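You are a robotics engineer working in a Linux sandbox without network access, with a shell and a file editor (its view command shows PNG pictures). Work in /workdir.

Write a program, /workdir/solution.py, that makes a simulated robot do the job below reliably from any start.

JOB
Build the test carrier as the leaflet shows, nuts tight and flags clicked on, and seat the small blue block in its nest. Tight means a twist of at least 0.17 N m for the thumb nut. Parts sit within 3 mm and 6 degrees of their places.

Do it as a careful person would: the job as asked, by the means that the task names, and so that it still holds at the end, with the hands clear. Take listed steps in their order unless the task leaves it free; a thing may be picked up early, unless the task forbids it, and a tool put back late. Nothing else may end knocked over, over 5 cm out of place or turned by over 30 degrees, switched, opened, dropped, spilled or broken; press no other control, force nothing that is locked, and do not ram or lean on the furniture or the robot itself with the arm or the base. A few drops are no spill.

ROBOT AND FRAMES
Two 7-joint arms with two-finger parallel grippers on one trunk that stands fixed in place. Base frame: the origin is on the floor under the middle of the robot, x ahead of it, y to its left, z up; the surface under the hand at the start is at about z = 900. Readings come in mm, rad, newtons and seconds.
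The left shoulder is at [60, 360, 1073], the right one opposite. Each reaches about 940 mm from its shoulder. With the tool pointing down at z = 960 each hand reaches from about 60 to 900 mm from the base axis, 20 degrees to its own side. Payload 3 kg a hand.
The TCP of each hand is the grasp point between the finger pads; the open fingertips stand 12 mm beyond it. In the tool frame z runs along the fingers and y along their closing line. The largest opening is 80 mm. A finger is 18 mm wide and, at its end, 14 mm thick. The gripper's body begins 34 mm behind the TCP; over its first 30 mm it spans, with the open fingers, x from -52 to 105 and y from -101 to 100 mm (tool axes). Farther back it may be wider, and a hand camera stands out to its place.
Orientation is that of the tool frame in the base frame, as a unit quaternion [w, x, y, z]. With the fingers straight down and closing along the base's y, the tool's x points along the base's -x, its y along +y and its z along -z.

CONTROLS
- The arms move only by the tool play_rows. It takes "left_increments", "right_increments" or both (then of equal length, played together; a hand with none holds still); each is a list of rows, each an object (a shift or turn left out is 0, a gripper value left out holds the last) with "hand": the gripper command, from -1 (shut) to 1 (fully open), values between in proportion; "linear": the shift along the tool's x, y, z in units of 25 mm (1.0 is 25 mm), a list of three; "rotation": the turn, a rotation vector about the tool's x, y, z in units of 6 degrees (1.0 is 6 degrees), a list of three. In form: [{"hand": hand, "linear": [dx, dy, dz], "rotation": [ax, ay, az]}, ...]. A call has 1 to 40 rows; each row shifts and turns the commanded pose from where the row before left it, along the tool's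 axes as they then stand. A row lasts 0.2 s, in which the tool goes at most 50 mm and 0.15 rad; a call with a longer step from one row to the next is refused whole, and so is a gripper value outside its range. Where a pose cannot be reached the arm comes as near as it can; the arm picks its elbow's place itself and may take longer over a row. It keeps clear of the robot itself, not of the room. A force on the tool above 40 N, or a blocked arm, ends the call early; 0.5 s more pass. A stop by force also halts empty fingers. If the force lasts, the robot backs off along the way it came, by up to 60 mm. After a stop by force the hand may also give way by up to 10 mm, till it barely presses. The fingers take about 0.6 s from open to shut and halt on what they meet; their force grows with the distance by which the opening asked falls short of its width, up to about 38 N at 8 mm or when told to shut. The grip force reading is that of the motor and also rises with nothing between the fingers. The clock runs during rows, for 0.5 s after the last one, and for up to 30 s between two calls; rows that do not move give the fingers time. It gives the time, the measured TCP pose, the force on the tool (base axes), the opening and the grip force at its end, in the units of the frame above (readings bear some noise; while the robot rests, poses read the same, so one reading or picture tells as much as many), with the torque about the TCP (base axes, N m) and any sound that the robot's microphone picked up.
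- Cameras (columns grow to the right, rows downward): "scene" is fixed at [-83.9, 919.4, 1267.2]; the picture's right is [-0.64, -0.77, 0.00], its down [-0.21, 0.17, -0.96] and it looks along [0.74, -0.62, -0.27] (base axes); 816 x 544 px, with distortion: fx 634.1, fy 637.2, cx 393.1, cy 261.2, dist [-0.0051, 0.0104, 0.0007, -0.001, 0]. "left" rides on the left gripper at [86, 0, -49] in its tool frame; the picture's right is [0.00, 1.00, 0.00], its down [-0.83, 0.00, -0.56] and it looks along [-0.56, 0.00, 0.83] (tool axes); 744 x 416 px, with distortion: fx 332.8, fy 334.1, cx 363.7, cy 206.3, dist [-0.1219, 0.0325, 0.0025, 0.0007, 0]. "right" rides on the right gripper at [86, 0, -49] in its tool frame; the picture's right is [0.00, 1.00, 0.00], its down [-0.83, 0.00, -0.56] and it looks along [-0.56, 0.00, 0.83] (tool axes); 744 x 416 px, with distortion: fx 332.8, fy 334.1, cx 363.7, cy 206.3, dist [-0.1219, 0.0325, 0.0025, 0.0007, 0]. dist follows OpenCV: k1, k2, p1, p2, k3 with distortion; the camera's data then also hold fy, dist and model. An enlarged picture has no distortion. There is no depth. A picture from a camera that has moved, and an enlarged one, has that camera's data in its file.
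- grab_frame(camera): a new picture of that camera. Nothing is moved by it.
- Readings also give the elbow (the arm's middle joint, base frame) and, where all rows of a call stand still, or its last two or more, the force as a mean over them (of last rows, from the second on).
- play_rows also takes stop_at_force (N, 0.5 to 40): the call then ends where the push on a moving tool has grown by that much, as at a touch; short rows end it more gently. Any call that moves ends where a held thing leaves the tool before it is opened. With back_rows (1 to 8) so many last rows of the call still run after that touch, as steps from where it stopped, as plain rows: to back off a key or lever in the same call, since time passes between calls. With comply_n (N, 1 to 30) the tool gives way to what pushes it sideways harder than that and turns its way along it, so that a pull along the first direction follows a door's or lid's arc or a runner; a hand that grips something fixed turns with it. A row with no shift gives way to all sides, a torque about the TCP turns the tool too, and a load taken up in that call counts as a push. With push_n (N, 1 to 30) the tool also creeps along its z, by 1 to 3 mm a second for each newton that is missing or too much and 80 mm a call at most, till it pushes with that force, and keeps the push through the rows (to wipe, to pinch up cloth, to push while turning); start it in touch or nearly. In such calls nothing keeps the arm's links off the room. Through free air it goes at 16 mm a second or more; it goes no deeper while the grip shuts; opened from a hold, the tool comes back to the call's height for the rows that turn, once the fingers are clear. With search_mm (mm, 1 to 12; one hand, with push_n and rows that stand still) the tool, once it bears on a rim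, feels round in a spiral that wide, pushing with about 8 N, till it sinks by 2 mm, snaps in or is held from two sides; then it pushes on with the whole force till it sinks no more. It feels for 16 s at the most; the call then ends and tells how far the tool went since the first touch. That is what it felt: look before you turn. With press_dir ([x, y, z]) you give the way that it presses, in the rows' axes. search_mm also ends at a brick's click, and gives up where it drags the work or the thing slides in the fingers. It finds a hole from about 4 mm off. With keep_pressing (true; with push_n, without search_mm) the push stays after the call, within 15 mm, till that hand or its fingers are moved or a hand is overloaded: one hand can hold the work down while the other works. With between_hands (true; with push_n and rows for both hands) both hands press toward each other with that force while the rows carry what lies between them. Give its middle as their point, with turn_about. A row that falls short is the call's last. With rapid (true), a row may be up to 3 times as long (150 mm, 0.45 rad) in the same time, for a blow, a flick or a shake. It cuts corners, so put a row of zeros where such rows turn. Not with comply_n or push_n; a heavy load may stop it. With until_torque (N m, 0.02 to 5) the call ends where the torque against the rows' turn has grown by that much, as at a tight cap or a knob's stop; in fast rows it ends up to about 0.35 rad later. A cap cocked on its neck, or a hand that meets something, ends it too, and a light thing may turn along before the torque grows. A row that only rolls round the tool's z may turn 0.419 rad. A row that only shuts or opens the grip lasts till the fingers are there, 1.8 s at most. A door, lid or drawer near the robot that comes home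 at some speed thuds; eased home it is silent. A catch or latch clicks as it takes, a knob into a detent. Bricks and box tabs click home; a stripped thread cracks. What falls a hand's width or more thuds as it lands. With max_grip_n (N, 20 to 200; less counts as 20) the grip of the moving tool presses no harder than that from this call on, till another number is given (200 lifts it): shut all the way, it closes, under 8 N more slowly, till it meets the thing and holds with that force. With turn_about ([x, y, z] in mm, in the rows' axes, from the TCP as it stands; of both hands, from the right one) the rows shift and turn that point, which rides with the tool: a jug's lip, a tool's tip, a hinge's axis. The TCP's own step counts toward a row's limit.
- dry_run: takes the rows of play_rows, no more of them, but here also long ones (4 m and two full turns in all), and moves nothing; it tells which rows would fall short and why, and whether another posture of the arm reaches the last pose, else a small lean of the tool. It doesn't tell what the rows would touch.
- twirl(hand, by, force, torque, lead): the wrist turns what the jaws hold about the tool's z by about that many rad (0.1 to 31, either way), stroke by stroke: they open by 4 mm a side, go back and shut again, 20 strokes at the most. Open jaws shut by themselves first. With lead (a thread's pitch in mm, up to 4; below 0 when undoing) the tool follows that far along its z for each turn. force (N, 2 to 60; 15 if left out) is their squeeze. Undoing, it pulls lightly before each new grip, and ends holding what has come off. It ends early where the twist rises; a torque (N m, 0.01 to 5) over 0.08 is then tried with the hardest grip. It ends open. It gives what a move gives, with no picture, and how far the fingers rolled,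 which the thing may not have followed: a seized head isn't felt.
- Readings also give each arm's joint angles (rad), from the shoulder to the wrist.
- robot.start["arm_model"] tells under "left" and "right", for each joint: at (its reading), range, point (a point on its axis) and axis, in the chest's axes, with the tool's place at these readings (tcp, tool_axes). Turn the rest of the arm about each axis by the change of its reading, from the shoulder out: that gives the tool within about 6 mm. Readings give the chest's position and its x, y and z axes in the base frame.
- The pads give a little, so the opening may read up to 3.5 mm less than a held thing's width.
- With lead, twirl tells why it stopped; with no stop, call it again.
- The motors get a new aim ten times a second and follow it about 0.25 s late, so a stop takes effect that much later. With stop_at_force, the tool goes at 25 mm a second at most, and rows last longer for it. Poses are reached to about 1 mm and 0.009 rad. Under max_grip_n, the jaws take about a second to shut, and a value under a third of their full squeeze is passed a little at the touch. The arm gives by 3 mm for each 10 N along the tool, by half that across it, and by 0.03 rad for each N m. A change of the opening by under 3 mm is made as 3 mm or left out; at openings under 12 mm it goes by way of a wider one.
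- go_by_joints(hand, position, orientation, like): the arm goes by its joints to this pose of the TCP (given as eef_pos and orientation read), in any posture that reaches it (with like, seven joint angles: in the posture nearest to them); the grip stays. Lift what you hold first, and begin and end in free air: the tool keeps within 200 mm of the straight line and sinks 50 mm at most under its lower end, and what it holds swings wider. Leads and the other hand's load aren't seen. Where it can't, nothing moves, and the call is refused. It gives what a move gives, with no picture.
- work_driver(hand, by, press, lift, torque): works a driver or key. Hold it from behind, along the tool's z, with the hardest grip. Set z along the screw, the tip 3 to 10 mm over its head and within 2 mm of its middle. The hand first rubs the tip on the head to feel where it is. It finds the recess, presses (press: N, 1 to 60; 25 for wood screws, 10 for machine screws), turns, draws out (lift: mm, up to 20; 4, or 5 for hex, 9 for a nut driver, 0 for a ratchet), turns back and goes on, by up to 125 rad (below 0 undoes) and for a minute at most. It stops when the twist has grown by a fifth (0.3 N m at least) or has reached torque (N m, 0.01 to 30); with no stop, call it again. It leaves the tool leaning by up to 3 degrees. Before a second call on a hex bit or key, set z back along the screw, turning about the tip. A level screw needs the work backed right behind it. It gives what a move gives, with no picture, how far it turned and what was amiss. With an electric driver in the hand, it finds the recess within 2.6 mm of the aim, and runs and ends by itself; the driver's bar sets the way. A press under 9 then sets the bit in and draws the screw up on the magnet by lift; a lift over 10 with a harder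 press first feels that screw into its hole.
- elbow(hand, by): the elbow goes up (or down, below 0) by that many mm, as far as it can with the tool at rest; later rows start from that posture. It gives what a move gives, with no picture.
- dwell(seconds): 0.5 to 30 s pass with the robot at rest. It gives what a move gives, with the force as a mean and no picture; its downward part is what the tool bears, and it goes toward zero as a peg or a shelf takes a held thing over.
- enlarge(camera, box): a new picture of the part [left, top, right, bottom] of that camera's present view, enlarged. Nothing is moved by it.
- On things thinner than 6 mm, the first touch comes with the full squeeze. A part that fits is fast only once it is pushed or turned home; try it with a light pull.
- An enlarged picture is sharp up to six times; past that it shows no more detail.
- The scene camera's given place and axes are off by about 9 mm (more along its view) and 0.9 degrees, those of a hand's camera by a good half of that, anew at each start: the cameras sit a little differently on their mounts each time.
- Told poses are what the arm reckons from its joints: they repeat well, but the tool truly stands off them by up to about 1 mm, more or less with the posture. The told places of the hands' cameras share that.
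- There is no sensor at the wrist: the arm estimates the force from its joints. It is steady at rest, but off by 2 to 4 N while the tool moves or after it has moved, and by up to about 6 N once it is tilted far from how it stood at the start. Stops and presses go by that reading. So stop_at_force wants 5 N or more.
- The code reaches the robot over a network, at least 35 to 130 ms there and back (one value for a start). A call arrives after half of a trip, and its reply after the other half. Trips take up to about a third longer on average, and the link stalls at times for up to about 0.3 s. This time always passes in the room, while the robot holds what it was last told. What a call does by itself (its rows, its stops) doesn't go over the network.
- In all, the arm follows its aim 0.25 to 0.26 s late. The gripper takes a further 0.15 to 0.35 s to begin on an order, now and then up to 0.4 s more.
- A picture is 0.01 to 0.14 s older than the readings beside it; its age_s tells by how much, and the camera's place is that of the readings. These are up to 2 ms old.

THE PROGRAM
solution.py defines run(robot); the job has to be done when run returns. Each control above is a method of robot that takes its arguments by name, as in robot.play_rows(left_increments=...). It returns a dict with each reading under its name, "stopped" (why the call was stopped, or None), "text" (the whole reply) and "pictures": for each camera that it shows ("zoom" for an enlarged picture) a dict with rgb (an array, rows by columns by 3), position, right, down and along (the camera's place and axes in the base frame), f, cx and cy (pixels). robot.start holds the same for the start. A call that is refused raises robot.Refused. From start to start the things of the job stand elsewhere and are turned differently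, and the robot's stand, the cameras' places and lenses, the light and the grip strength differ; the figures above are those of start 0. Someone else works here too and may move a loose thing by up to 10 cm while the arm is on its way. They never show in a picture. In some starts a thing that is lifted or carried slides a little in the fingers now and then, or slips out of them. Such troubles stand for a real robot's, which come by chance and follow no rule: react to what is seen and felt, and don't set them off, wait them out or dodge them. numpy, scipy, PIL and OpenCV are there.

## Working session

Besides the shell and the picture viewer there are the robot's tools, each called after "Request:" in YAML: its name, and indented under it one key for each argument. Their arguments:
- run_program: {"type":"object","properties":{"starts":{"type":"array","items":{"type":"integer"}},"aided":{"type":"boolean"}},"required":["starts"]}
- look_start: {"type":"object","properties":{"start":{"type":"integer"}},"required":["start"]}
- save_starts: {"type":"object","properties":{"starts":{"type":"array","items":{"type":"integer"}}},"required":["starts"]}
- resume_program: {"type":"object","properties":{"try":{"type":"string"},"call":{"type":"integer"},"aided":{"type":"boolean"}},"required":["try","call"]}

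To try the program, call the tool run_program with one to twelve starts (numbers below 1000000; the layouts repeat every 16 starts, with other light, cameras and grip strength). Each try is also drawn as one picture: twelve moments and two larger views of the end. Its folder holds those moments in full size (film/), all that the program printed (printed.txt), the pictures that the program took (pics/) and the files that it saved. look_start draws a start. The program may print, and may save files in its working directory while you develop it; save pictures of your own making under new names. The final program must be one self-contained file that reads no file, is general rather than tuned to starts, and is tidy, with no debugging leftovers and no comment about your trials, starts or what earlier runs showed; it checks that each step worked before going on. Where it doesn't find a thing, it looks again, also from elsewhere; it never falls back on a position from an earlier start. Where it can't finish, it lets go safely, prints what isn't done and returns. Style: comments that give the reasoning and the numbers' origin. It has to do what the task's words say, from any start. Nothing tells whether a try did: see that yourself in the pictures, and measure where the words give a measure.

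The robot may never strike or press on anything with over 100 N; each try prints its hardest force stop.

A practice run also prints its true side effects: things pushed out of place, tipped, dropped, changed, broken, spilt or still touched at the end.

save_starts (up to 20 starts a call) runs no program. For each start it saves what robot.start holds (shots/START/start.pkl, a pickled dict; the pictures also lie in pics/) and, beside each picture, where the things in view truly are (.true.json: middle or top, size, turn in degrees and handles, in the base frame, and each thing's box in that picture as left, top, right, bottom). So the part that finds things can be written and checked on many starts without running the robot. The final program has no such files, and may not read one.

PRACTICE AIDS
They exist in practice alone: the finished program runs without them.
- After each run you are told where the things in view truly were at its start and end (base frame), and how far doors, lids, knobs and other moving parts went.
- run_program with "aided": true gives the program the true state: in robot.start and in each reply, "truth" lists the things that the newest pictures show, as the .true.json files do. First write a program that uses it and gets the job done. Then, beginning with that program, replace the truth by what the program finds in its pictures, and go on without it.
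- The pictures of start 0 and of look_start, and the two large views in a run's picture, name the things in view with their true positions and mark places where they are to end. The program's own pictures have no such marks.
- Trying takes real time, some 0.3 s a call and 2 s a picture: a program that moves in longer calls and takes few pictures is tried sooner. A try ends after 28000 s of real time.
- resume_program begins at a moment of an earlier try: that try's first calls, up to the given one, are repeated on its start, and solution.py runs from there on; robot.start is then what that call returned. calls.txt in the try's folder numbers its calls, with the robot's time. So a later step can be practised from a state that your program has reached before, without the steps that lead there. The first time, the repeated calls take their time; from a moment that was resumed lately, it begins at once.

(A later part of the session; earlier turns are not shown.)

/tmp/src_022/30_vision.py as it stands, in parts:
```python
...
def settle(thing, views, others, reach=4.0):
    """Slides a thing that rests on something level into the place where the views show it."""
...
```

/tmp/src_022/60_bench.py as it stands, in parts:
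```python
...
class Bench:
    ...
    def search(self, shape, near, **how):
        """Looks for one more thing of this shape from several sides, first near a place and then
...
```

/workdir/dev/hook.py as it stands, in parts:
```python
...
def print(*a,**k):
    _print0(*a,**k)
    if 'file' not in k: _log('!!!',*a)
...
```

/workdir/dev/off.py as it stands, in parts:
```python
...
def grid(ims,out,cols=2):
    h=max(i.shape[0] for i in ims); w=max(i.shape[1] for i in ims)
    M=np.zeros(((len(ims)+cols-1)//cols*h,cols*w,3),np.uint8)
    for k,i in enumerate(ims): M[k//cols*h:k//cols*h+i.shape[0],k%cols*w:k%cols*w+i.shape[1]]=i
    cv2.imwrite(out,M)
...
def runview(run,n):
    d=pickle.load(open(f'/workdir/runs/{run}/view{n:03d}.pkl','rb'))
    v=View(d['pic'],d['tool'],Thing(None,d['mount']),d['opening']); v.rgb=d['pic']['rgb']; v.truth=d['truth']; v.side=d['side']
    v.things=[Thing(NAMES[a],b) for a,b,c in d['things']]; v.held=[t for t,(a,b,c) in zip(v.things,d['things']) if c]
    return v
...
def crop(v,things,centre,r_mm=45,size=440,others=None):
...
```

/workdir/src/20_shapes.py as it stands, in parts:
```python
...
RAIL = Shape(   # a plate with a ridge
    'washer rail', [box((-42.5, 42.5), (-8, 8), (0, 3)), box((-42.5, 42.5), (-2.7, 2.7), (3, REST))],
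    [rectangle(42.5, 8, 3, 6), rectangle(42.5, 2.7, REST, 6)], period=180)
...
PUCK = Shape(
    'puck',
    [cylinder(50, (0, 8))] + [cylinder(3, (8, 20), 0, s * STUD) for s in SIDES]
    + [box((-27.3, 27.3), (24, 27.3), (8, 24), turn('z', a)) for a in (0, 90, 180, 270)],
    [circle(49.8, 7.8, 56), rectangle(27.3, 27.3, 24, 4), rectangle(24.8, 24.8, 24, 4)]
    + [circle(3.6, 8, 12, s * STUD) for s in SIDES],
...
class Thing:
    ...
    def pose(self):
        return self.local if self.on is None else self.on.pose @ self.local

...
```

View /tmp/a.png

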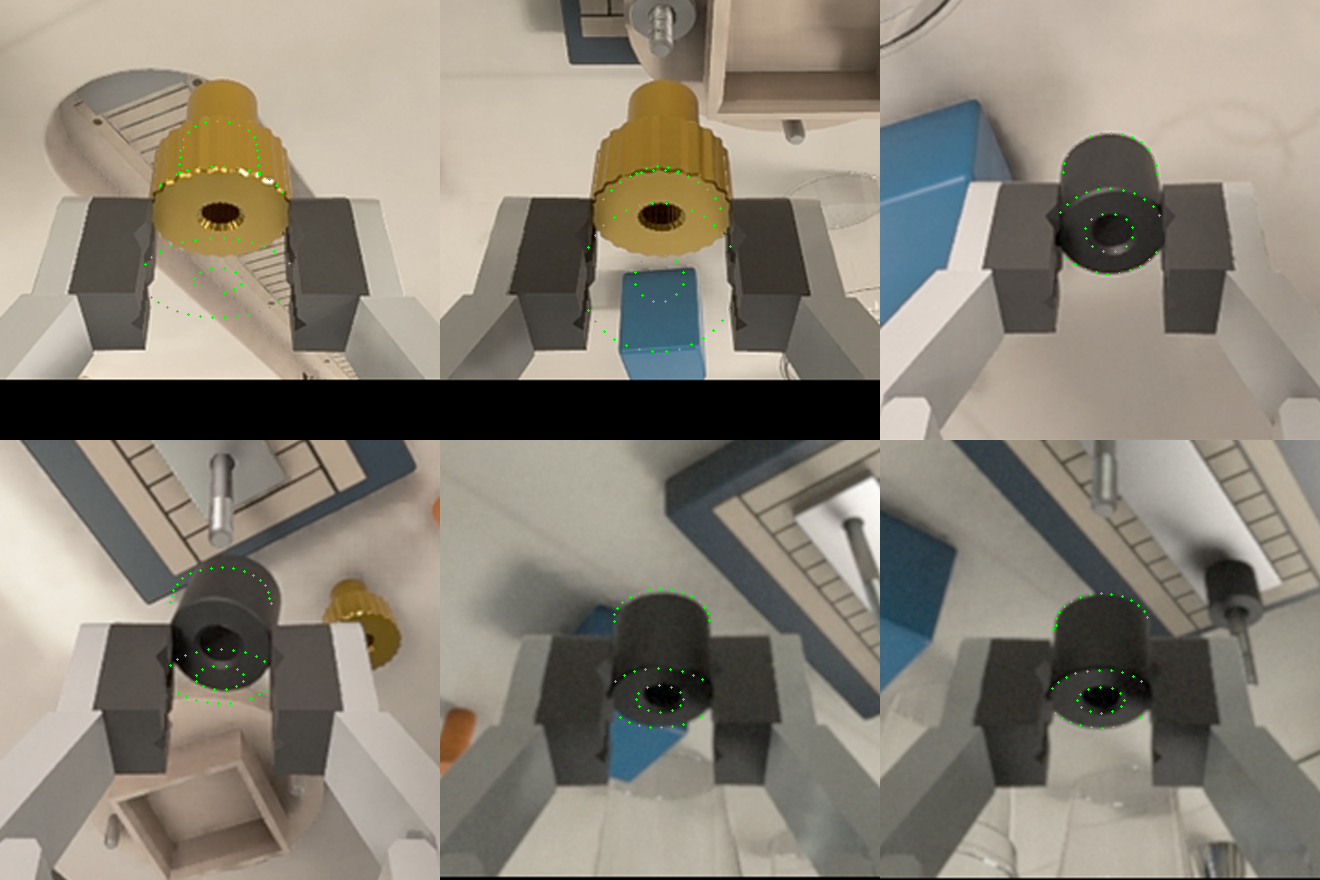

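```bash
cd /workdir; for r in 57 56 34; do echo == $r; grep -n "!!!\|found \|RAISED" runs/022_start$r/log.txt | cut -c1-210; done
```

```text
== 57
71:!!! DROP washer h 37 tilt 0 [376.3  64.  950.3  95.7   0.5  -1.6]
74:!!! Setback: the washer has not come along.
152:!!! Setback: the washer is nowhere to be seen.
164:    found washer [369.2 124.7 900.    0.    0.   -0. ] truth [([368.0, 125.0, 914.0], -84.0, 0), ([382.0, 62.0, 908.0], -77.0, 59)]
167:!!! Setback: there is no room to grasp the washer.
170:!!! Setback: there is no room to grasp the washer.
173:!!! Setback: there is no room to grasp the washer.
176:!!! Setback: there is no room to grasp the washer.
179:!!! Setback: there is no room to grasp the washer.
180:!!! GAVE UP the washer could not be put in its place
197:!!! DROP puck h 58 tilt 0 [ 444.  -105.   957.9    0.6    0.2   -0.5]
200:!!! Setback: the puck has not come along.
212:    found puck [ 444.6 -102.8  900.     0.7    0.    -0. ] truth [([445.0, -103.0, 912.0], 1.0, 0)]
229:!!! RECOVERED puck tilt 2
249:  #151 l play_rows RAISED a part has slipped out of the left hand [ 393.6 -192.8  996.9 -136.     0.1    0.4] w 0.0 stopped in row 8 (left hand): the held thing left the tool; the commanded pose is now the 
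250:!!! Setback: a part has slipped out of the left hand.
328:!!! Setback: the thumb nut is nowhere to be seen.
405:!!! Setback: the thumb nut is nowhere to be seen.
482:!!! Setback: the thumb nut is nowhere to be seen.
486:!!! Setback: the left hand stopped 137 mm short (None).
490:!!! Setback: the left hand stopped 135 mm short (None).
494:!!! Setback: the left hand stopped 133 mm short (None).
495:!!! GAVE UP the thumb nut could not be put in its place
513:!!! DROP bracket h 79 tilt 0 [531.3 176.6 990.6 173.    0.2   4.8]
516:!!! Setback: the bracket has not come along.
529:    found bracket [525.2 157.3 900.  163.7   0.9   3.9] truth [([525.0, 157.0, 902.0], -16.0, 0)]
548:!!! RECOVERED bracket tilt -2
566:!!! Setback: the block has moved.
578:    found block [ 745.4 -104.2  900.     1.8   -0.    -0. ] truth [([744.0, -105.0, 922.0], -88.0, 0)]
590:!!! Setback: the block has moved.
602:    found block [ 745.5 -104.6  900.     1.5    0.     0. ] truth [([744.0, -105.0, 922.0], -88.0, 0)]
614:!!! Setback: the block has moved.
626:    found block [ 745.4 -104.5  900.     2.4    0.     0. ] truth [([744.0, -105.0, 922.0], -88.0, 0)]
642:!!! DROP block h 52 tilt 0 [ 745.5 -112.   950.6    3.7   -0.2    3. ]
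645:!!! Setback: the block has not come along.
657:    found block [ 747.1 -102.2  897.7    5.    -2.     1.7] truth [([744.0, -104.0, 922.0], -85.0, 0)]
674:!!! RECOVERED block tilt 26
696:!!! DROP flag h 74 tilt -40 [ 567.1 -171.7  981.5   -0.1   40.     3.4]
699:!!! Setback: the flag has not come along.
718:    found flag [ 718.5 -150.9  925.6 -180.     0.  -180. ] truth [([595.0, -28.0, 913.0], 24.0, 0), ([717.0, -151.0, 913.0], 116.0, 180)]
735:!!! RECOVERED flag tilt -0
757:!!! DROP spacer h 48 tilt 0 [ 538.3 -226.6  947.8   -0.2   -0.1    1.5]
760:!!! Setback: the spacer has not come along.
772:    found spacer [ 539.1 -222.5  900.    -0.    -0.    -0. ] truth [([617.0, -235.0, 908.0], -54.0, 0), ([538.0, -222.0, 908.0], 69.0, 0)]
789:!!! RECOVERED spacer tilt -1
== 56
71:!!! DROP block h 78 tilt 0 [727.6 189.6 978.   86.    2.4  -0.3]
74:!!! Setback: the block has not come along.
86:    found block [727.  190.4 900.   84.8  -0.   -0. ] truth [([727.0, 191.0, 922.0], -4.0, 0)]
103:!!! RECOVERED block tilt 3
125:!!! DROP washer h 58 tilt 40 [512.4 232.8 973.4 100.3 -38.1  13.8]
128:!!! Setback: the washer has not come along.
195:!!! Setback: the washer is nowhere to be seen.
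263:!!! Setback: the washer is nowhere to be seen.
315:!!! Setback: the left hand has no clear way to [ 340.  520. 1250.].
318:!!! Setback: the left hand has no clear way to [ 340.  520. 1250.].
321:!!! Setback: the left hand has no clear way to [ 340.  520. 1250.].
324:!!! Setback: the left hand has no clear way to [ 340.  520. 1250.].
325:!!! GAVE UP the washer could not be put in its place
326:!!! stand clear: the left hand has no clear way to [ 340.  520. 1250.]
327:!!! Traceback (most recent call last):
== 34
71:!!! DROP washer h 71 tilt 40 [417.8  86.8 985.5  84.2 -39.7   6.9]
74:!!! Setback: the washer has not come along.
93:    found washer [474.  138.6 900.    0.   -0.   -0. ] truth [([413.0, 126.0, 914.0], -91.0, 0), ([474.0, 139.0, 901.0], -33.0, 180)]
112:!!! RECOVERED washer tilt -1
135:!!! DROP block h 57 tilt -20 [ 770.9 -136.3  960.5   -0.3   -3.8   20.1]
138:!!! Setback: the block has not come along.
150:    found block [ 796.6 -119.7  900.    43.7   -0.     0. ] truth [([796.0, -121.0, 922.0], -46.0, 0)]
162:!!! Setback: the block has moved.
174:    found block [ 795.  -121.5  899.2   43.7    3.     0.4] truth [([796.0, -121.0, 922.0], -46.0, 0)]
191:!!! RECOVERED block tilt -11
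213:!!! DROP flag h 84 tilt 0 [ 533.7 -254.8  984.8    0.1   -1.7    1.7]
216:!!! Setback: the flag has not come along.
228:    found flag [ 534.8 -254.9  900.    -0.    -0.     0. ] truth [([445.0, -56.0, 913.0], -154.0, 0), ([534.0, -256.0, 913.0], 106.0, 0)]
245:!!! RECOVERED flag tilt -0
267:!!! DROP puck h 72 tilt -40 [ 533.6 -124.6  988.7   73.6  -39.5   -5.9]
270:!!! Setback: the puck has not come along.
282:    found puck [ 530.9 -118.9  902.7   70.8   -0.8    0.6] truth [([531.0, -120.0, 912.0], -109.0, 0)]
294:!!! Setback: the puck has moved.
306:    found puck [ 530.9 -119.4  902.5   71.    -0.8   -0.1] truth [([531.0, -120.0, 912.0], -109.0, 0)]
324:!!! RECOVERED puck tilt -1
347:!!! DROP thumb nut h 79 tilt 40 [ 645.8 -214.4  985.7   -5.1   24.2  -33.4]
350:!!! Setback: the thumb nut has not come along.
370:    found thumb nut [ 700.9 -120.9  912.3 -161.5   90.     0. ] truth [([686.0, -126.0, 911.0], -33.0, 72), ([470.0, -241.0, 913.0], 55.0, 0)]
377:!!! Setback: the thumb nut is not where it was.
389:    found thumb nut [ 701.5 -121.6  912.3 -167.2   90.     0. ] truth [([686.0, -126.0, 911.0], -33.0, 72), ([470.0, -241.0, 913.0], 55.0, 0)]
401:!!! Setback: the thumb nut has moved.
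413:    found thumb nut [ 701.5 -121.3  912.3 -163.3   90.     0. ] truth [([686.0, -126.0, 911.0], -33.0, 72), ([470.0, -241.0, 913.0], 55.0, 0)]
420:!!! Setback: the thumb nut is not where it was.
432:    found thumb nut [ 701.5 -121.5  912.3 -165.8   90.     0. ] truth [([686.0, -126.0, 911.0], -33.0, 72), ([470.0, -241.0, 913.0], 55.0, 0)]
472:!!! RECOVERED thumb nut tilt -1
494:!!! DROP bracket h 39 tilt -20 [ 515.1  214.   937.9 -178.3  -19.8   -3.6]
497:!!! Setback: the bracket has not come along.
509:    found bracket [517.1 214.1 913.    1.5   0.2  -4.8] truth [([517.0, 214.0, 915.0], 2.0, 0)]
527:!!! RECOVERED bracket tilt 25
549:!!! DROP spacer h 45 tilt 0 [641.7  96.7 942.8  -1.7  -1.3  -3.7]
552:!!! Setback: the spacer has not come along.
564:    found spacer [638.4 106.8 900.   -0.   -0.   -0. ] truth [([692.0, -91.0, 908.0], -170.0, 0), ([638.0, 105.0, 908.0], 161.0, 0)]
581:!!! RECOVERED spacer tilt 23
```

```bash
cd /workdir; export OMP_NUM_THREADS=1 OPENBLAS_NUM_THREADS=1; sed -n 125,140p runs/022_start56/log.txt | cut -c1-200; sed -n 300,326p runs/022_start56/log.txt | cut -c1-200; sed -n 476,490p runs/022_start57/log.txt | cut -c1-200;  cat > /tmp/a.py <<'E'
exec(open('/workdir/dev/off.py').read())
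import re
ims=[]
for run,line in (('022_start56',128),('022_start57',74)):
    L=open(f'runs/{run}/log.txt').read().split('\n')[line:]
    ns=[int(m[1]) for l in L if (m:=re.search(r'look (\d+)',l))][:3]
    for n in ns:
        v=runview(run,n); tr=[t for t in v.truth if t['name']=='washer']; print(run,n,tr)
        r=[t for t in v.things if t.shape is RAIL][0]
        ims.append(crop(v,[r],r.pose[:3,3],75))
grid(ims,'/tmp/a.png',3)
E
python /tmp/a.py
```

```text
!!! DROP washer h 58 tilt 40 [512.4 232.8 973.4 100.3 -38.1  13.8]
  #69 t152 l play_ n1 hand26 [515.4 228.  980.4   0.7  40.1  -1.7] F [2.5, -0.5, 0.0] w 26.6 (1s) heard: thud
  #70 t154 l play_ n9 [ 524.7  227.8 1009.1    0.4   -0.1    0.1] F [2.2, 0.1, -3.2] w 26.6 (2s) heard: thud
!!! Setback: the washer has not come along.
> relocate washer [251 real, 30 cpu]
> search [251 real, 30 cpu]
  #71 t156 l play_ n5 hand80 [ 514.6  237.5 1109.9    0.1   20.1    0.1] F [3.8, -1.3, -1.6] w 79.9 (3s) 
  #72 look 20 left
  #73 t159 l play_ n11 hand80 [ 517.1  234.1 1110.   -59.8   19.8   -0.4] F [2.9, 2.2, -2.1] w 79.9 (2s) 
  #74 look 21 left
  #75 t162 l play_ n13 hand80 [ 514.7  229.  1110.4 -134.    20.2    0. ] F [2.8, 2.8, 0.9] w 79.9 (3s) 
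  #76 look 22 left
    recheck v20 jig 0.6; washer rail 0.8; washer 0.2; spacer 0.2;
  #77 t164 l play_ n3 hand80 [ 522.4  245.7 1109.2 -136.1   20.2    0. ] F [3.0, 0.6, -2.4] w 79.9 (1s) 
  #78 look 23 left
  #79 t168 l play_ n13 hand80 [ 524.5  251.3 1110.2  -61.9   19.9   -0.2] F [3.3, 0.6, -1.0] w 79.9 (3s) 
  #212 t485 l play_ n7 [ 756.6  247.1 1110.6  129.4   20.     0.4] F [3.0, -1.0, 0.5] w 79.9 (2s) 
  #213 look 86 left
    recheck v84 jig 2.2; cup 0.3; cup 0.7; bracket 1.1; bracket rest MISSING; thumb nut 0.1; thumb nut 0.3;
  #214 t494 l play_ n40 hand80 [ 599.5  149.4 1109.3 -108.9   20.4   -0.2] F [3.4, -0.6, -2.3] w 79.9 (8s) 
  #215 t497 l play_ n10 [ 762.6   -4.4 1108.9 -122.4   20.4   -0.1] F [3.2, 1.5, -2.4] w 79.9 (2s) 
  #216 look 87 left
  #217 t503 l play_ n26 hand80 [ 702.1   63.  1110.5   24.3    0.3    0. ] F [3.1, 0.0, -2.3] w 79.9 (5s) 
  #218 look 88 left
  #219 t506 l play_ n11 hand80 [ 677.8  -20.  1110.3   91.9    0.2   -0.1] F [3.0, 1.7, -2.2] w 79.9 (3s) 
  #220 look 89 left
    recheck v87 puck 1.2; thumb nut 0.9;
  #221 t516 l play_ n29 hand80 [ 796.2  486.6 1240.9 -129.8   20.     0.1] F [3.9, 1.4, -2.2] w 79.9 (7s) 
  #222 look 90 left
  #223 t526 l play_ n26 hand80 [ 718.8  483.5 1109.6   34.3    9.9    0.1] F [1.9, -0.1, 0.0] w 79.9 (9s) 
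  #224 look 91 left
!!! Setback: the left hand has no clear way to [ 340.  520. 1250.].
> relocate washer [737 real, 76 cpu]
> search [737 real, 76 cpu]
!!! Setback: the left hand has no clear way to [ 340.  520. 1250.].
> relocate washer [738 real, 77 cpu]
> search [738 real, 77 cpu]
!!! Setback: the left hand has no clear way to [ 340.  520. 1250.].
> relocate washer [739 real, 78 cpu]
> search [739 real, 78 cpu]
!!! Setback: the left hand has no clear way to [ 340.  520. 1250.].
!!! GAVE UP the washer could not be put in its place
!!! stand clear: the left hand has no clear way to [ 340.  520. 1250.]
  #340 t887 l play_ n11 hand80 [ 769.7  488.5 1110.  -100.4   20.1    0.1] F [-1.1, -0.6, -0.6] w 80.0 (2s) 
  #341 look 143 left
  #342 t896 l play_ n40 hand80 [ 599.9  300.1 1238.6  119.6   20.2   -0.2] F [-1.8, -0.5, -1.3] w 80.0 (6s) 
  #343 t898 l play_ n10 [ 758.7  467.7 1109.9  126.2   19.8    0.1] F [-0.4, -1.3, -1.5] w 80.0 (2s) 
  #344 look 144 left
    recheck v142 leaflet 0.2;
!!! Setback: the thumb nut is nowhere to be seen.
> relocate thumb nut [1197 real, 209 cpu]
> search [1197 real, 209 cpu]
  #345 t905 l play_ n24 hand80 [ 485.3 -106.2 1110.8  120.2   19.9   -0.3] F [-1.2, 0.1, -2.0] w 80.0 (5s) left hand out of reach, approached as far as the arm can: row 19 (row 19: joint 1 at its end 
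!!! Setback: the left hand stopped 137 mm short (None).
> relocate thumb nut [1203 real, 210 cpu]
> search [1203 real, 210 cpu]
  #346 t906 l play_ n6 hand80 [ 483.6 -107.4 1112.3  120.3   19.9   -0.3] F [-1.2, 0.4, -1.8] w 80.0 (1s) left hand out of reach, approached as far as the arm can: row 1 (row 1: joint 1 at its end (1 
!!! Setback: the left hand stopped 135 mm short (None).Traceback (most recent call last):
  File "/tmp/a.py", line 8, in <module>
    v=runview(run,n); tr=[t for t in v.truth if t['name']=='washer']; print(run,n,tr)
  File "<string>", line 52, in runview
  File "/workdir/src/30_vision.py", line 18, in __init__
    self.fingers = Thing(fingers(round(opening, 1)), tool)
                         ~~~~~~~^^^^^^^^^^^^^^^^^^^
  File "/workdir/src/20_shapes.py", line 191, in fingers
    edges.append(line(*[(x, face + s * y, z) for x, y, z in (start, end)[::s]], 12))
                 ~~~~^^^^^^^^^^^^^^^^^^^^^^^^^^^^^^^^^^^^^^^^^^^^^^^^^^^^^^^^^^^^^^
TypeError: 'int' object is not callable
```

View /tmp/a.png

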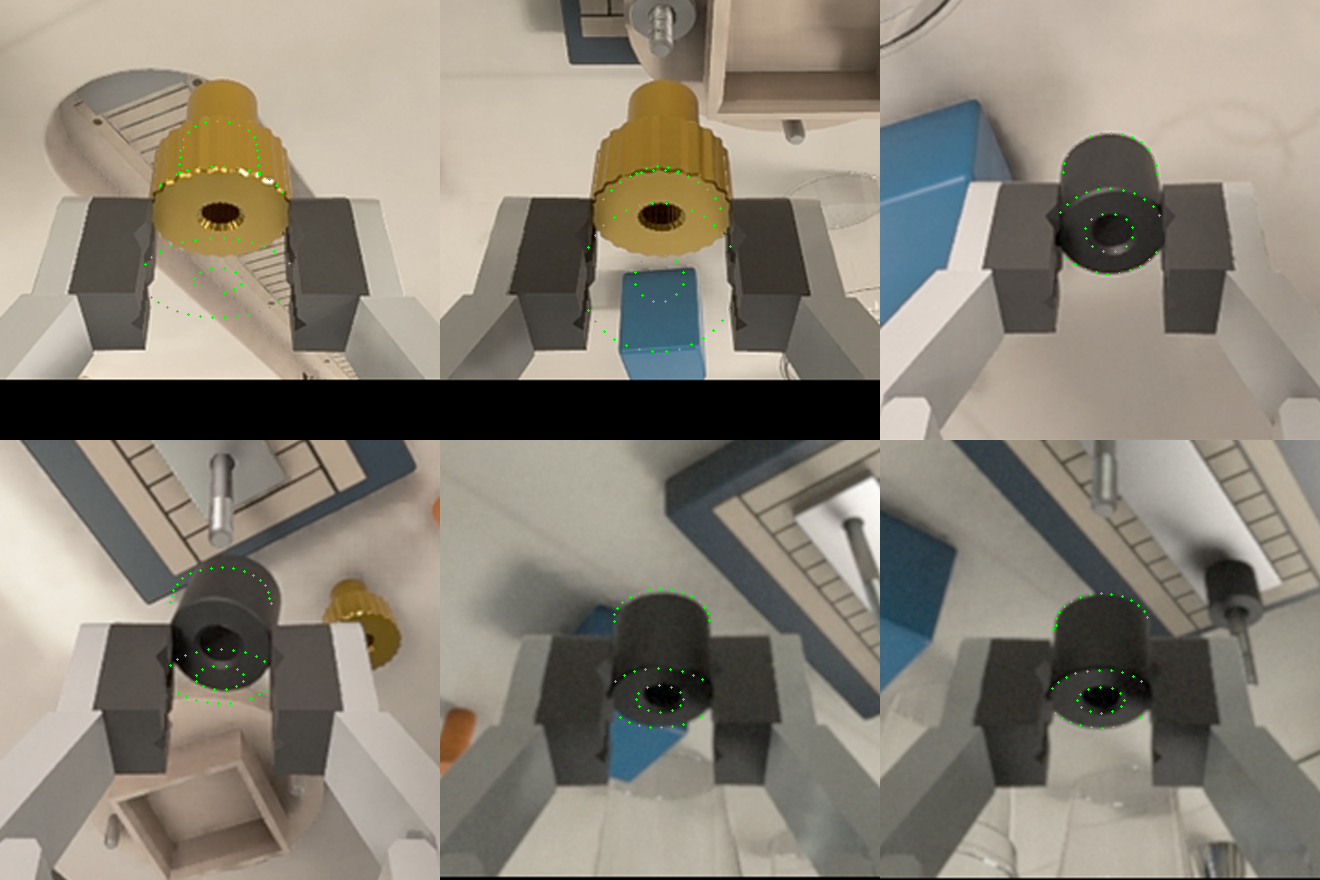

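```bash
cd /workdir; export OMP_NUM_THREADS=1 OPENBLAS_NUM_THREADS=1; sed -i 's/run,line in/run,ln in/; s/\[line:\]/[ln:]/' /tmp/a.py; python /tmp/a.py | cut -c1-420; sed -n 482,486p runs/022_start57/log.txt | cut -c150-700; grep -h "out of reach" runs/02[12]*/log.txt | cut -c1-330 | head
```

```text
022_start56 20 [{'name': 'washer', 'centre': [512.0, 280.0, 914.0], 'size': [18.0, 17.0, 3.0], 'yaw': -75.0, 'tilt': 0, 'foot_top_z': [913.0, 916.0]}, {'name': 'washer', 'centre': [-1220.0, 326.0, 9.0], 'size': [18.0, 17.0, 3.0], 'yaw': 176.0, 'tilt': 90, 'foot_top_z': [0.0, 17.0]}]
022_start56 21 [{'name': 'washer', 'centre': [512.0, 280.0, 914.0], 'size': [18.0, 17.0, 3.0], 'yaw': -75.0, 'tilt': 0, 'foot_top_z': [913.0, 916.0]}, {'name': 'washer', 'centre': [-1220.0, 326.0, 9.0], 'size': [18.0, 17.0, 3.0], 'yaw': 176.0, 'tilt': 90, 'foot_top_z': [0.0, 17.0]}]
022_start56 22 [{'name': 'washer', 'centre': [512.0, 280.0, 914.0], 'size': [18.0, 17.0, 3.0], 'yaw': -75.0, 'tilt': 0, 'foot_top_z': [913.0, 916.0]}, {'name': 'washer', 'centre': [-1220.0, 326.0, 9.0], 'size': [18.0, 17.0, 3.0], 'yaw': 176.0, 'tilt': 90, 'foot_top_z': [0.0, 17.0]}]
022_start57 12 [{'name': 'washer', 'centre': [368.0, 125.0, 914.0], 'size': [18.0, 17.0, 3.0], 'yaw': -84.0, 'tilt': 0, 'foot_top_z': [913.0, 916.0]}, {'name': 'washer', 'centre': [382.0, 62.0, 908.0], 'size': [18.0, 17.0, 3.0], 'yaw': -77.0, 'tilt': 59, 'foot_top_z': [899.0, 918.0]}]
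022_start57 13 [{'name': 'washer', 'centre': [368.0, 125.0, 914.0], 'size': [18.0, 17.0, 3.0], 'yaw': -84.0, 'tilt': 0, 'foot_top_z': [913.0, 916.0]}, {'name': 'washer', 'centre': [382.0, 62.0, 908.0], 'size': [18.0, 17.0, 3.0], 'yaw': -77.0, 'tilt': 59, 'foot_top_z': [899.0, 918.0]}]
022_start57 14 [{'name': 'washer', 'centre': [368.0, 125.0, 914.0], 'size': [18.0, 17.0, 3.0], 'yaw': -84.0, 'tilt': 0, 'foot_top_z': [913.0, 916.0]}, {'name': 'washer', 'centre': [382.0, 62.0, 908.0], 'size': [18.0, 17.0, 3.0], 'yaw': -77.0, 'tilt': 59, 'foot_top_z': [899.0, 918.0]}]



as the arm can: row 19 (row 19: joint 1 at its end (1 is at the shoulder); short by 26.0 mm and 0.035 rad)

  #345 t905 l play_ n24 hand80 [ 485.3 -106.2 1110.8  120.2   19.9   -0.3] F [-1.2, 0.1, -2.0] w 80.0 (5s) left hand out of reach, approached as far as the arm can: row 19 (row 19: joint 1 at its end (1 is at the shoulder); short by 26.0 mm and 0.035 rad)
  #346 t906 l play_ n6 hand80 [ 483.6 -107.4 1112.3  120.3   19.9   -0.3] F [-1.2, 0.4, -1.8] w 80.0 (1s) left hand out of reach, approached as far as the arm can: row 1 (row 1: joint 1 at its end (1 is at the shoulder); short by 33.0 mm and 0.052 rad)
  #347 t907 l play_ n6 hand80 [ 482.7 -108.3 1112.   119.9   19.9   -0.9] F [-0.3, -0.3, -1.0] w 80.0 (1s) left hand out of reach, approached as far as the arm can: row 1 (row 1: joint 1 at its end (1 is at the shoulder); short by 32.0 mm and 0.052 rad)
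  #472 t952 l play_ n16 hand80 [ 763.6   59.6 1110.4  -92.8   20.3    0.1] F [0.6, 0.1, -0.1] w 79.6 (4s) left hand out of reach, approached as far as the arm can: row 12 (row 12: joint 1 at its end (1 is at the shoulder); short by 17.0 mm and 0.105 rad)
  #489 t984 l play_ n13 hand80 [ 515.2    3.  1110.3   20.6   20.    -0.1] F [1.0, -1.1, 0.2] w 79.6 (2s) left hand out of reach, approached as far as the arm can: row 5 (row 5: joint 1 at its end (1 is at the shoulder); short by 2.0 mm and 0.122 rad)
  #499 t1018 l play_ n7 [ 747.6   19.6 1110.3 -108.    19.8    0. ] F [0.2, -0.6, -0.6] w 79.6 (1s) left hand out of reach, approached as far as the arm can: row 5 (row 5: joint 1 at its end (1 is at the shoulder); short by 23.0 mm and 0.0 rad)
  #526 t1086 l play_ n7 [ 747.8   17.9 1111.6 -107.8   19.9    0.4] F [-0.1, -0.5, -0.9] w 79.6 (1s) left hand out of reach, approached as far as the arm can: row 5 (row 5: joint 1 at its end (1 is at the shoulder); short by 22.0 mm and 0.0 rad)
  #553 t1151 l play_ n7 [ 747.3   19.3 1111.1 -108.1   19.7    0.2] F [0.8, 0.8, 0.0] w 79.6 (1s) left hand out of reach, approached as far as the arm can: row 5 (row 5: joint 1 at its end (1 is at the shoulder); short by 23.0 mm and 0.0 rad)
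```

View /tmp/a.png

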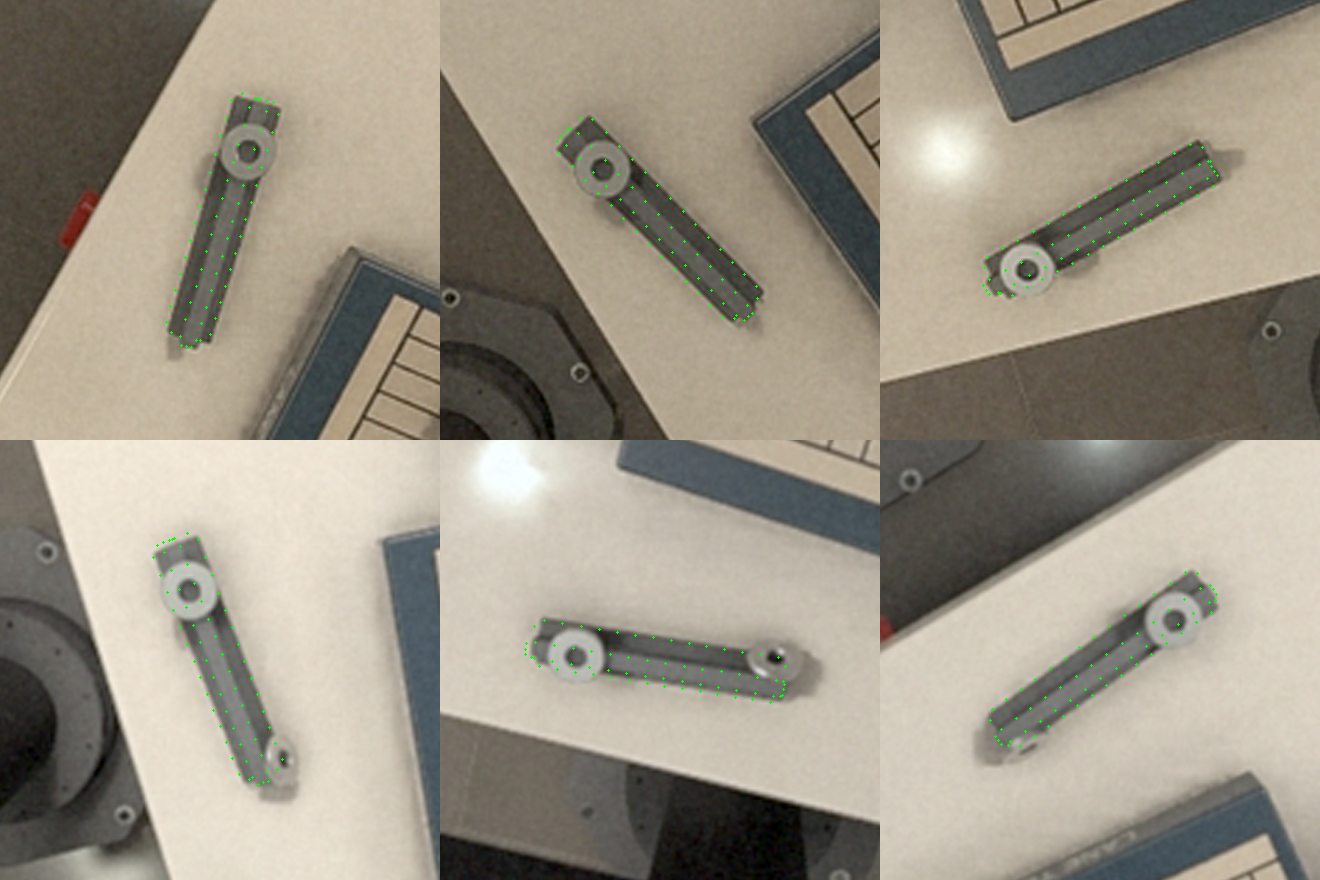

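```bash
cd /workdir; python - <<'E'
import re,glob
for f in sorted(glob.glob('runs/0[12]*/log.txt')):
    L=open(f).read().split('\n')
    for i,l in enumerate(L):
        if re.search('Setback.*(has moved|not where|met some|closed to)',l) and 'block' not in l:
            prev=[x for x in L[max(0,i-4):i] if 'fit v' in x or 'recheck' in x]
            nxt=[x for x in L[i:i+40] if 'found' in x][:1]
            print(f.split('/')[1],l[13:],'|',(prev or [''])[-1].strip()[:150],'|',(nxt or [''])[0].strip()[:60])
E
```

```text
021_start32 the spacer has moved. | fit v24 0.11 spacer [553. 227. 900.  -0.  -0.  -0.] ERR [ 11. -92.   0.] yaw 0.0 truetilt 0; | 
021_start36 the thumb nut has moved. | fit v52 0.07 thumb nut [ 702.5 -161.   900.    -0.     0.    -0. ] ERR [-49.5 -55.    1.5] yaw -0.0 truetilt 90; | 
021_start37 the bracket is not where it was. | fit v27 0.13 bracket [622.  174.  925.2   0.4   4.7   1.3] ; | 
021_start37 the bracket is not where it was. | fit v34 0.17 bracket [626.5 197.2 913.  177.3   0.   -0. ] ; | 
021_start37 the bracket is not where it was. | fit v86 0.17 bracket [622.3 172.8 925.3   0.    2.7   1. ] ; | 
021_start37 the bracket is not where it was. | fit v102 0.14 bracket [621.8 175.6 925.   -0.5  -0.    0. ] ; | 
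021_start37 the bracket is not where it was. | fit v109 0.13 bracket [625.1 200.6 912.5 180.    2.4  -0.9] ; | 
021_start37 the bracket is not where it was. | fit v125 0.17 bracket [623.2 173.7 925.1  -0.4   1.4  -7.3] ; | 
021_start37 the bracket is not where it was. | fit v132 0.36 bracket [627.3 196.1 910.1 176.1   2.4  -0.9] ; | 
021_start37 the bracket is not where it was. | fit v148 0.11 bracket [623.  176.  925.1   0.6   2.7   0.8] ; | 
021_start37 the bracket is not where it was. | fit v155 0.31 bracket [624.8 198.4 913.  178.7  -0.   -0. ] ; | 
022_start33 the puck has moved. | fit v28 0.52 puck [ 648.4 -106.4  900.   175.5    0.     0. ] ERR [0.4 0.6 0. ] yaw -0.5 truetilt 0; | found puck [ 647.4 -106.5  900.   175.8   -0.     0. ] truth
022_start34 the puck has moved. | fit v48 0.50 puck [ 529.7 -119.6  902.7   71.8   -0.8    0.6] ERR [-1.3  0.2  2.7] yaw 0.8 truetilt 0; | found puck [ 530.9 -119.4  902.5   71.    -0.8   -0.1] truth
022_start34 the thumb nut is not where it was. | recheck v63 puck MISSING; thumb nut MISSING; washer 1.9; spacer 1.6; ERR [2.1 0.8 1.3] yaw -0.0 truetilt 72 | found thumb nut [ 701.5 -121.6  912.3 -167.2   90.     0. ] 
022_start34 the thumb nut has moved. | fit v68 0.51 thumb nut [ 700.7 -122.6  912.3 -168.3   90.     0. ] ERR [1.5 0.6 1.3] yaw -0.0 truetilt 72; | found thumb nut [ 701.5 -121.3  912.3 -163.3   90.     0. ] 
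022_start34 the thumb nut is not where it was. | recheck v72 puck MISSING; thumb nut MISSING; washer 1.5; spacer 1.2; ERR [2.5 0.8 1.3] yaw -0.0 truetilt 72 | found thumb nut [ 701.5 -121.5  912.3 -165.8   90.     0. ] 
022_start38 the spacer has moved. | fit v23 0.20 spacer [ 490.7 -146.   900.     0.    -0.     0. ] ERR [ 19.7 -59.   -0. ] yaw -0.0 truetilt 0; | found spacer [471.1 -86.9 900.   -0.   -0.    0. ] truth [([
022_start39 the puck has moved. | fit v46 0.18 puck [657.2 -96.6 900.   67.3   0.   -0. ] ERR [-53.8 -33.6  -0. ] yaw -0.7 truetilt 0; | found puck [710.3 -63.3 900.   67.5   0.   -0. ] truth [([71
022_start62 the spacer has moved. | fit v23 0.14 spacer [428.5 -33.  900.    0.   -0.    0. ] ERR [-52.5 -62.    0. ] yaw -0.0 truetilt 0; | found spacer [481.   30.  902.8   0.1   2.2  -0.5] truth [([
```

```bash
cd /workdir; export OMP_NUM_THREADS=1 OPENBLAS_NUM_THREADS=1; python - <<'E'
import re,glob,collections,numpy as np
D=collections.defaultdict(list)
for f in sorted(glob.glob('runs/02[12]*/log.txt')):
    what=''
    for l in open(f):
        if l.startswith('>') and l.split()[1] in('pick','place','inspect','tighten','click_on','relocate'): what=l.split()[1]
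        m=re.match(r'\s+fit v(\d+) (\S+) ([a-z ]+) \[',l)
        if m and what: D[what,m[3]].append(float(m[2]))
        m=re.match(r'\s+hold v(\d+) (\S+)',l)
        if l.startswith('> p'): nm=l[2:].split('[')[0].split(None,1)[1].strip()
        if m: D['hold',nm].append(float(m[2]))
for k in sorted(D):
    if k[0]!='relocate': a=np.sort(D[k]); print(k,len(a),'med %.2f'%np.median(a),a[:9])
E
cat > /tmp/a.py <<'E'
exec(open('/workdir/dev/off.py').read())
import re
ims=[]
for run in ('022_start33','022_start36','022_start38','022_start59'):
    l=[m for l in open(f'runs/{run}/log.txt') if (m:=re.match(r'\s+fit v(\d+) (\S+) puck',l))][0]
    v=runview(run,int(l[1])); p=[t for t in v.things if t.shape is PUCK][0]; m=settle(p,[v],v.things,2.5); print(run,l[1],m)
    ims.append(crop(v,[p],p.pose[:3,3]+(0,0,12),62,660))
grid(ims,'/tmp/a.png',2)
E
python /tmp/a.py
```

```text
('click_on', 'jig') 40 med 0.93 [0.86 0.88 0.89 0.9  0.9  0.91 0.91 0.91 0.91]
('hold', 'block') 22 med 0.90 [0.68 0.71 0.74 0.82 0.82 0.84 0.85 0.85 0.88]
('hold', 'bracket') 82 med 0.97 [0.72 0.8  0.82 0.82 0.83 0.85 0.85 0.87 0.88]
('hold', 'flag') 40 med 1.00 [0.91 0.91 0.93 0.97 0.97 0.97 0.97 0.97 0.97]
('hold', 'puck') 78 med 0.86 [0.79 0.8  0.8  0.8  0.81 0.81 0.81 0.81 0.82]
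('hold', 'spacer') 79 med 0.96 [0.61 0.82 0.82 0.87 0.87 0.89 0.91 0.91 0.91]
('hold', 'thumb nut') 54 med 0.93 [0.58 0.64 0.84 0.87 0.88 0.88 0.88 0.88 0.89]
('hold', 'washer') 66 med 0.96 [0.84 0.84 0.86 0.88 0.9  0.9  0.9  0.9  0.92]
('inspect', 'block') 18 med 0.92 [0.39 0.4  0.43 0.52 0.83 0.89 0.9  0.91 0.91]
('inspect', 'bracket') 20 med 0.93 [0.86 0.86 0.87 0.9  0.9  0.91 0.92 0.92 0.93]
('inspect', 'flag') 71 med 0.93 [0.71 0.77 0.8  0.82 0.82 0.83 0.83 0.84 0.85]
('inspect', 'jig') 260 med 0.92 [0.76 0.77 0.78 0.78 0.8  0.8  0.8  0.8  0.8 ]
('inspect', 'puck') 19 med 0.87 [0.78 0.81 0.83 0.83 0.86 0.86 0.86 0.86 0.87]
('inspect', 'spacer') 38 med 0.95 [0.84 0.89 0.92 0.92 0.92 0.92 0.92 0.92 0.92]
('inspect', 'thumb nut') 70 med 0.89 [0.75 0.76 0.79 0.79 0.81 0.81 0.82 0.82 0.83]
('inspect', 'washer') 33 med 0.91 [0.   0.   0.   0.74 0.74 0.81 0.81 0.81 0.83]
('pick', 'block') 38 med 0.60 [0.   0.   0.   0.   0.41 0.46 0.46 0.49 0.52]
('pick', 'bracket') 46 med 0.89 [0.11 0.13 0.13 0.14 0.17 0.17 0.17 0.31 0.36]
('pick', 'cup') 38 med 0.89 [0. 0. 0. 0. 0. 0. 0. 0. 0.]
('pick', 'flag') 51 med 0.98 [0.   0.   0.   0.   0.   0.   0.89 0.89 0.91]
('pick', 'jig') 65 med 1.00 [0.   0.   0.   0.   0.   0.   0.   0.   0.92]
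('pick', 'leaflet') 24 med 0.84 [0.55 0.58 0.65 0.66 0.69 0.7  0.72 0.73 0.8 ]
('pick', 'puck') 45 med 0.84 [0.18 0.5  0.52 0.58 0.6  0.62 0.67 0.67 0.69]
('pick', 'spacer') 91 med 0.91 [0.   0.   0.   0.   0.11 0.14 0.2  0.68 0.69]
('pick', 'thumb nut') 60 med 0.90 [0.   0.   0.   0.   0.   0.07 0.51 0.64 0.82]
('pick', 'washer') 80 med 0.88 [0.   0.   0.   0.   0.   0.   0.73 0.74 0.75]
('place', 'jig') 164 med 0.94 [0.74 0.75 0.75 0.76 0.76 0.77 0.77 0.78 0.78]
('tighten', 'jig') 25 med 0.86 [0.75 0.79 0.8  0.83 0.83 0.84 0.84 0.84 0.85]
022_start33 28 0.5180722891566265
022_start36 28 0.8654970760233918
022_start38 33 0.8723404255319149
022_start59 28 0.884393063583815
```

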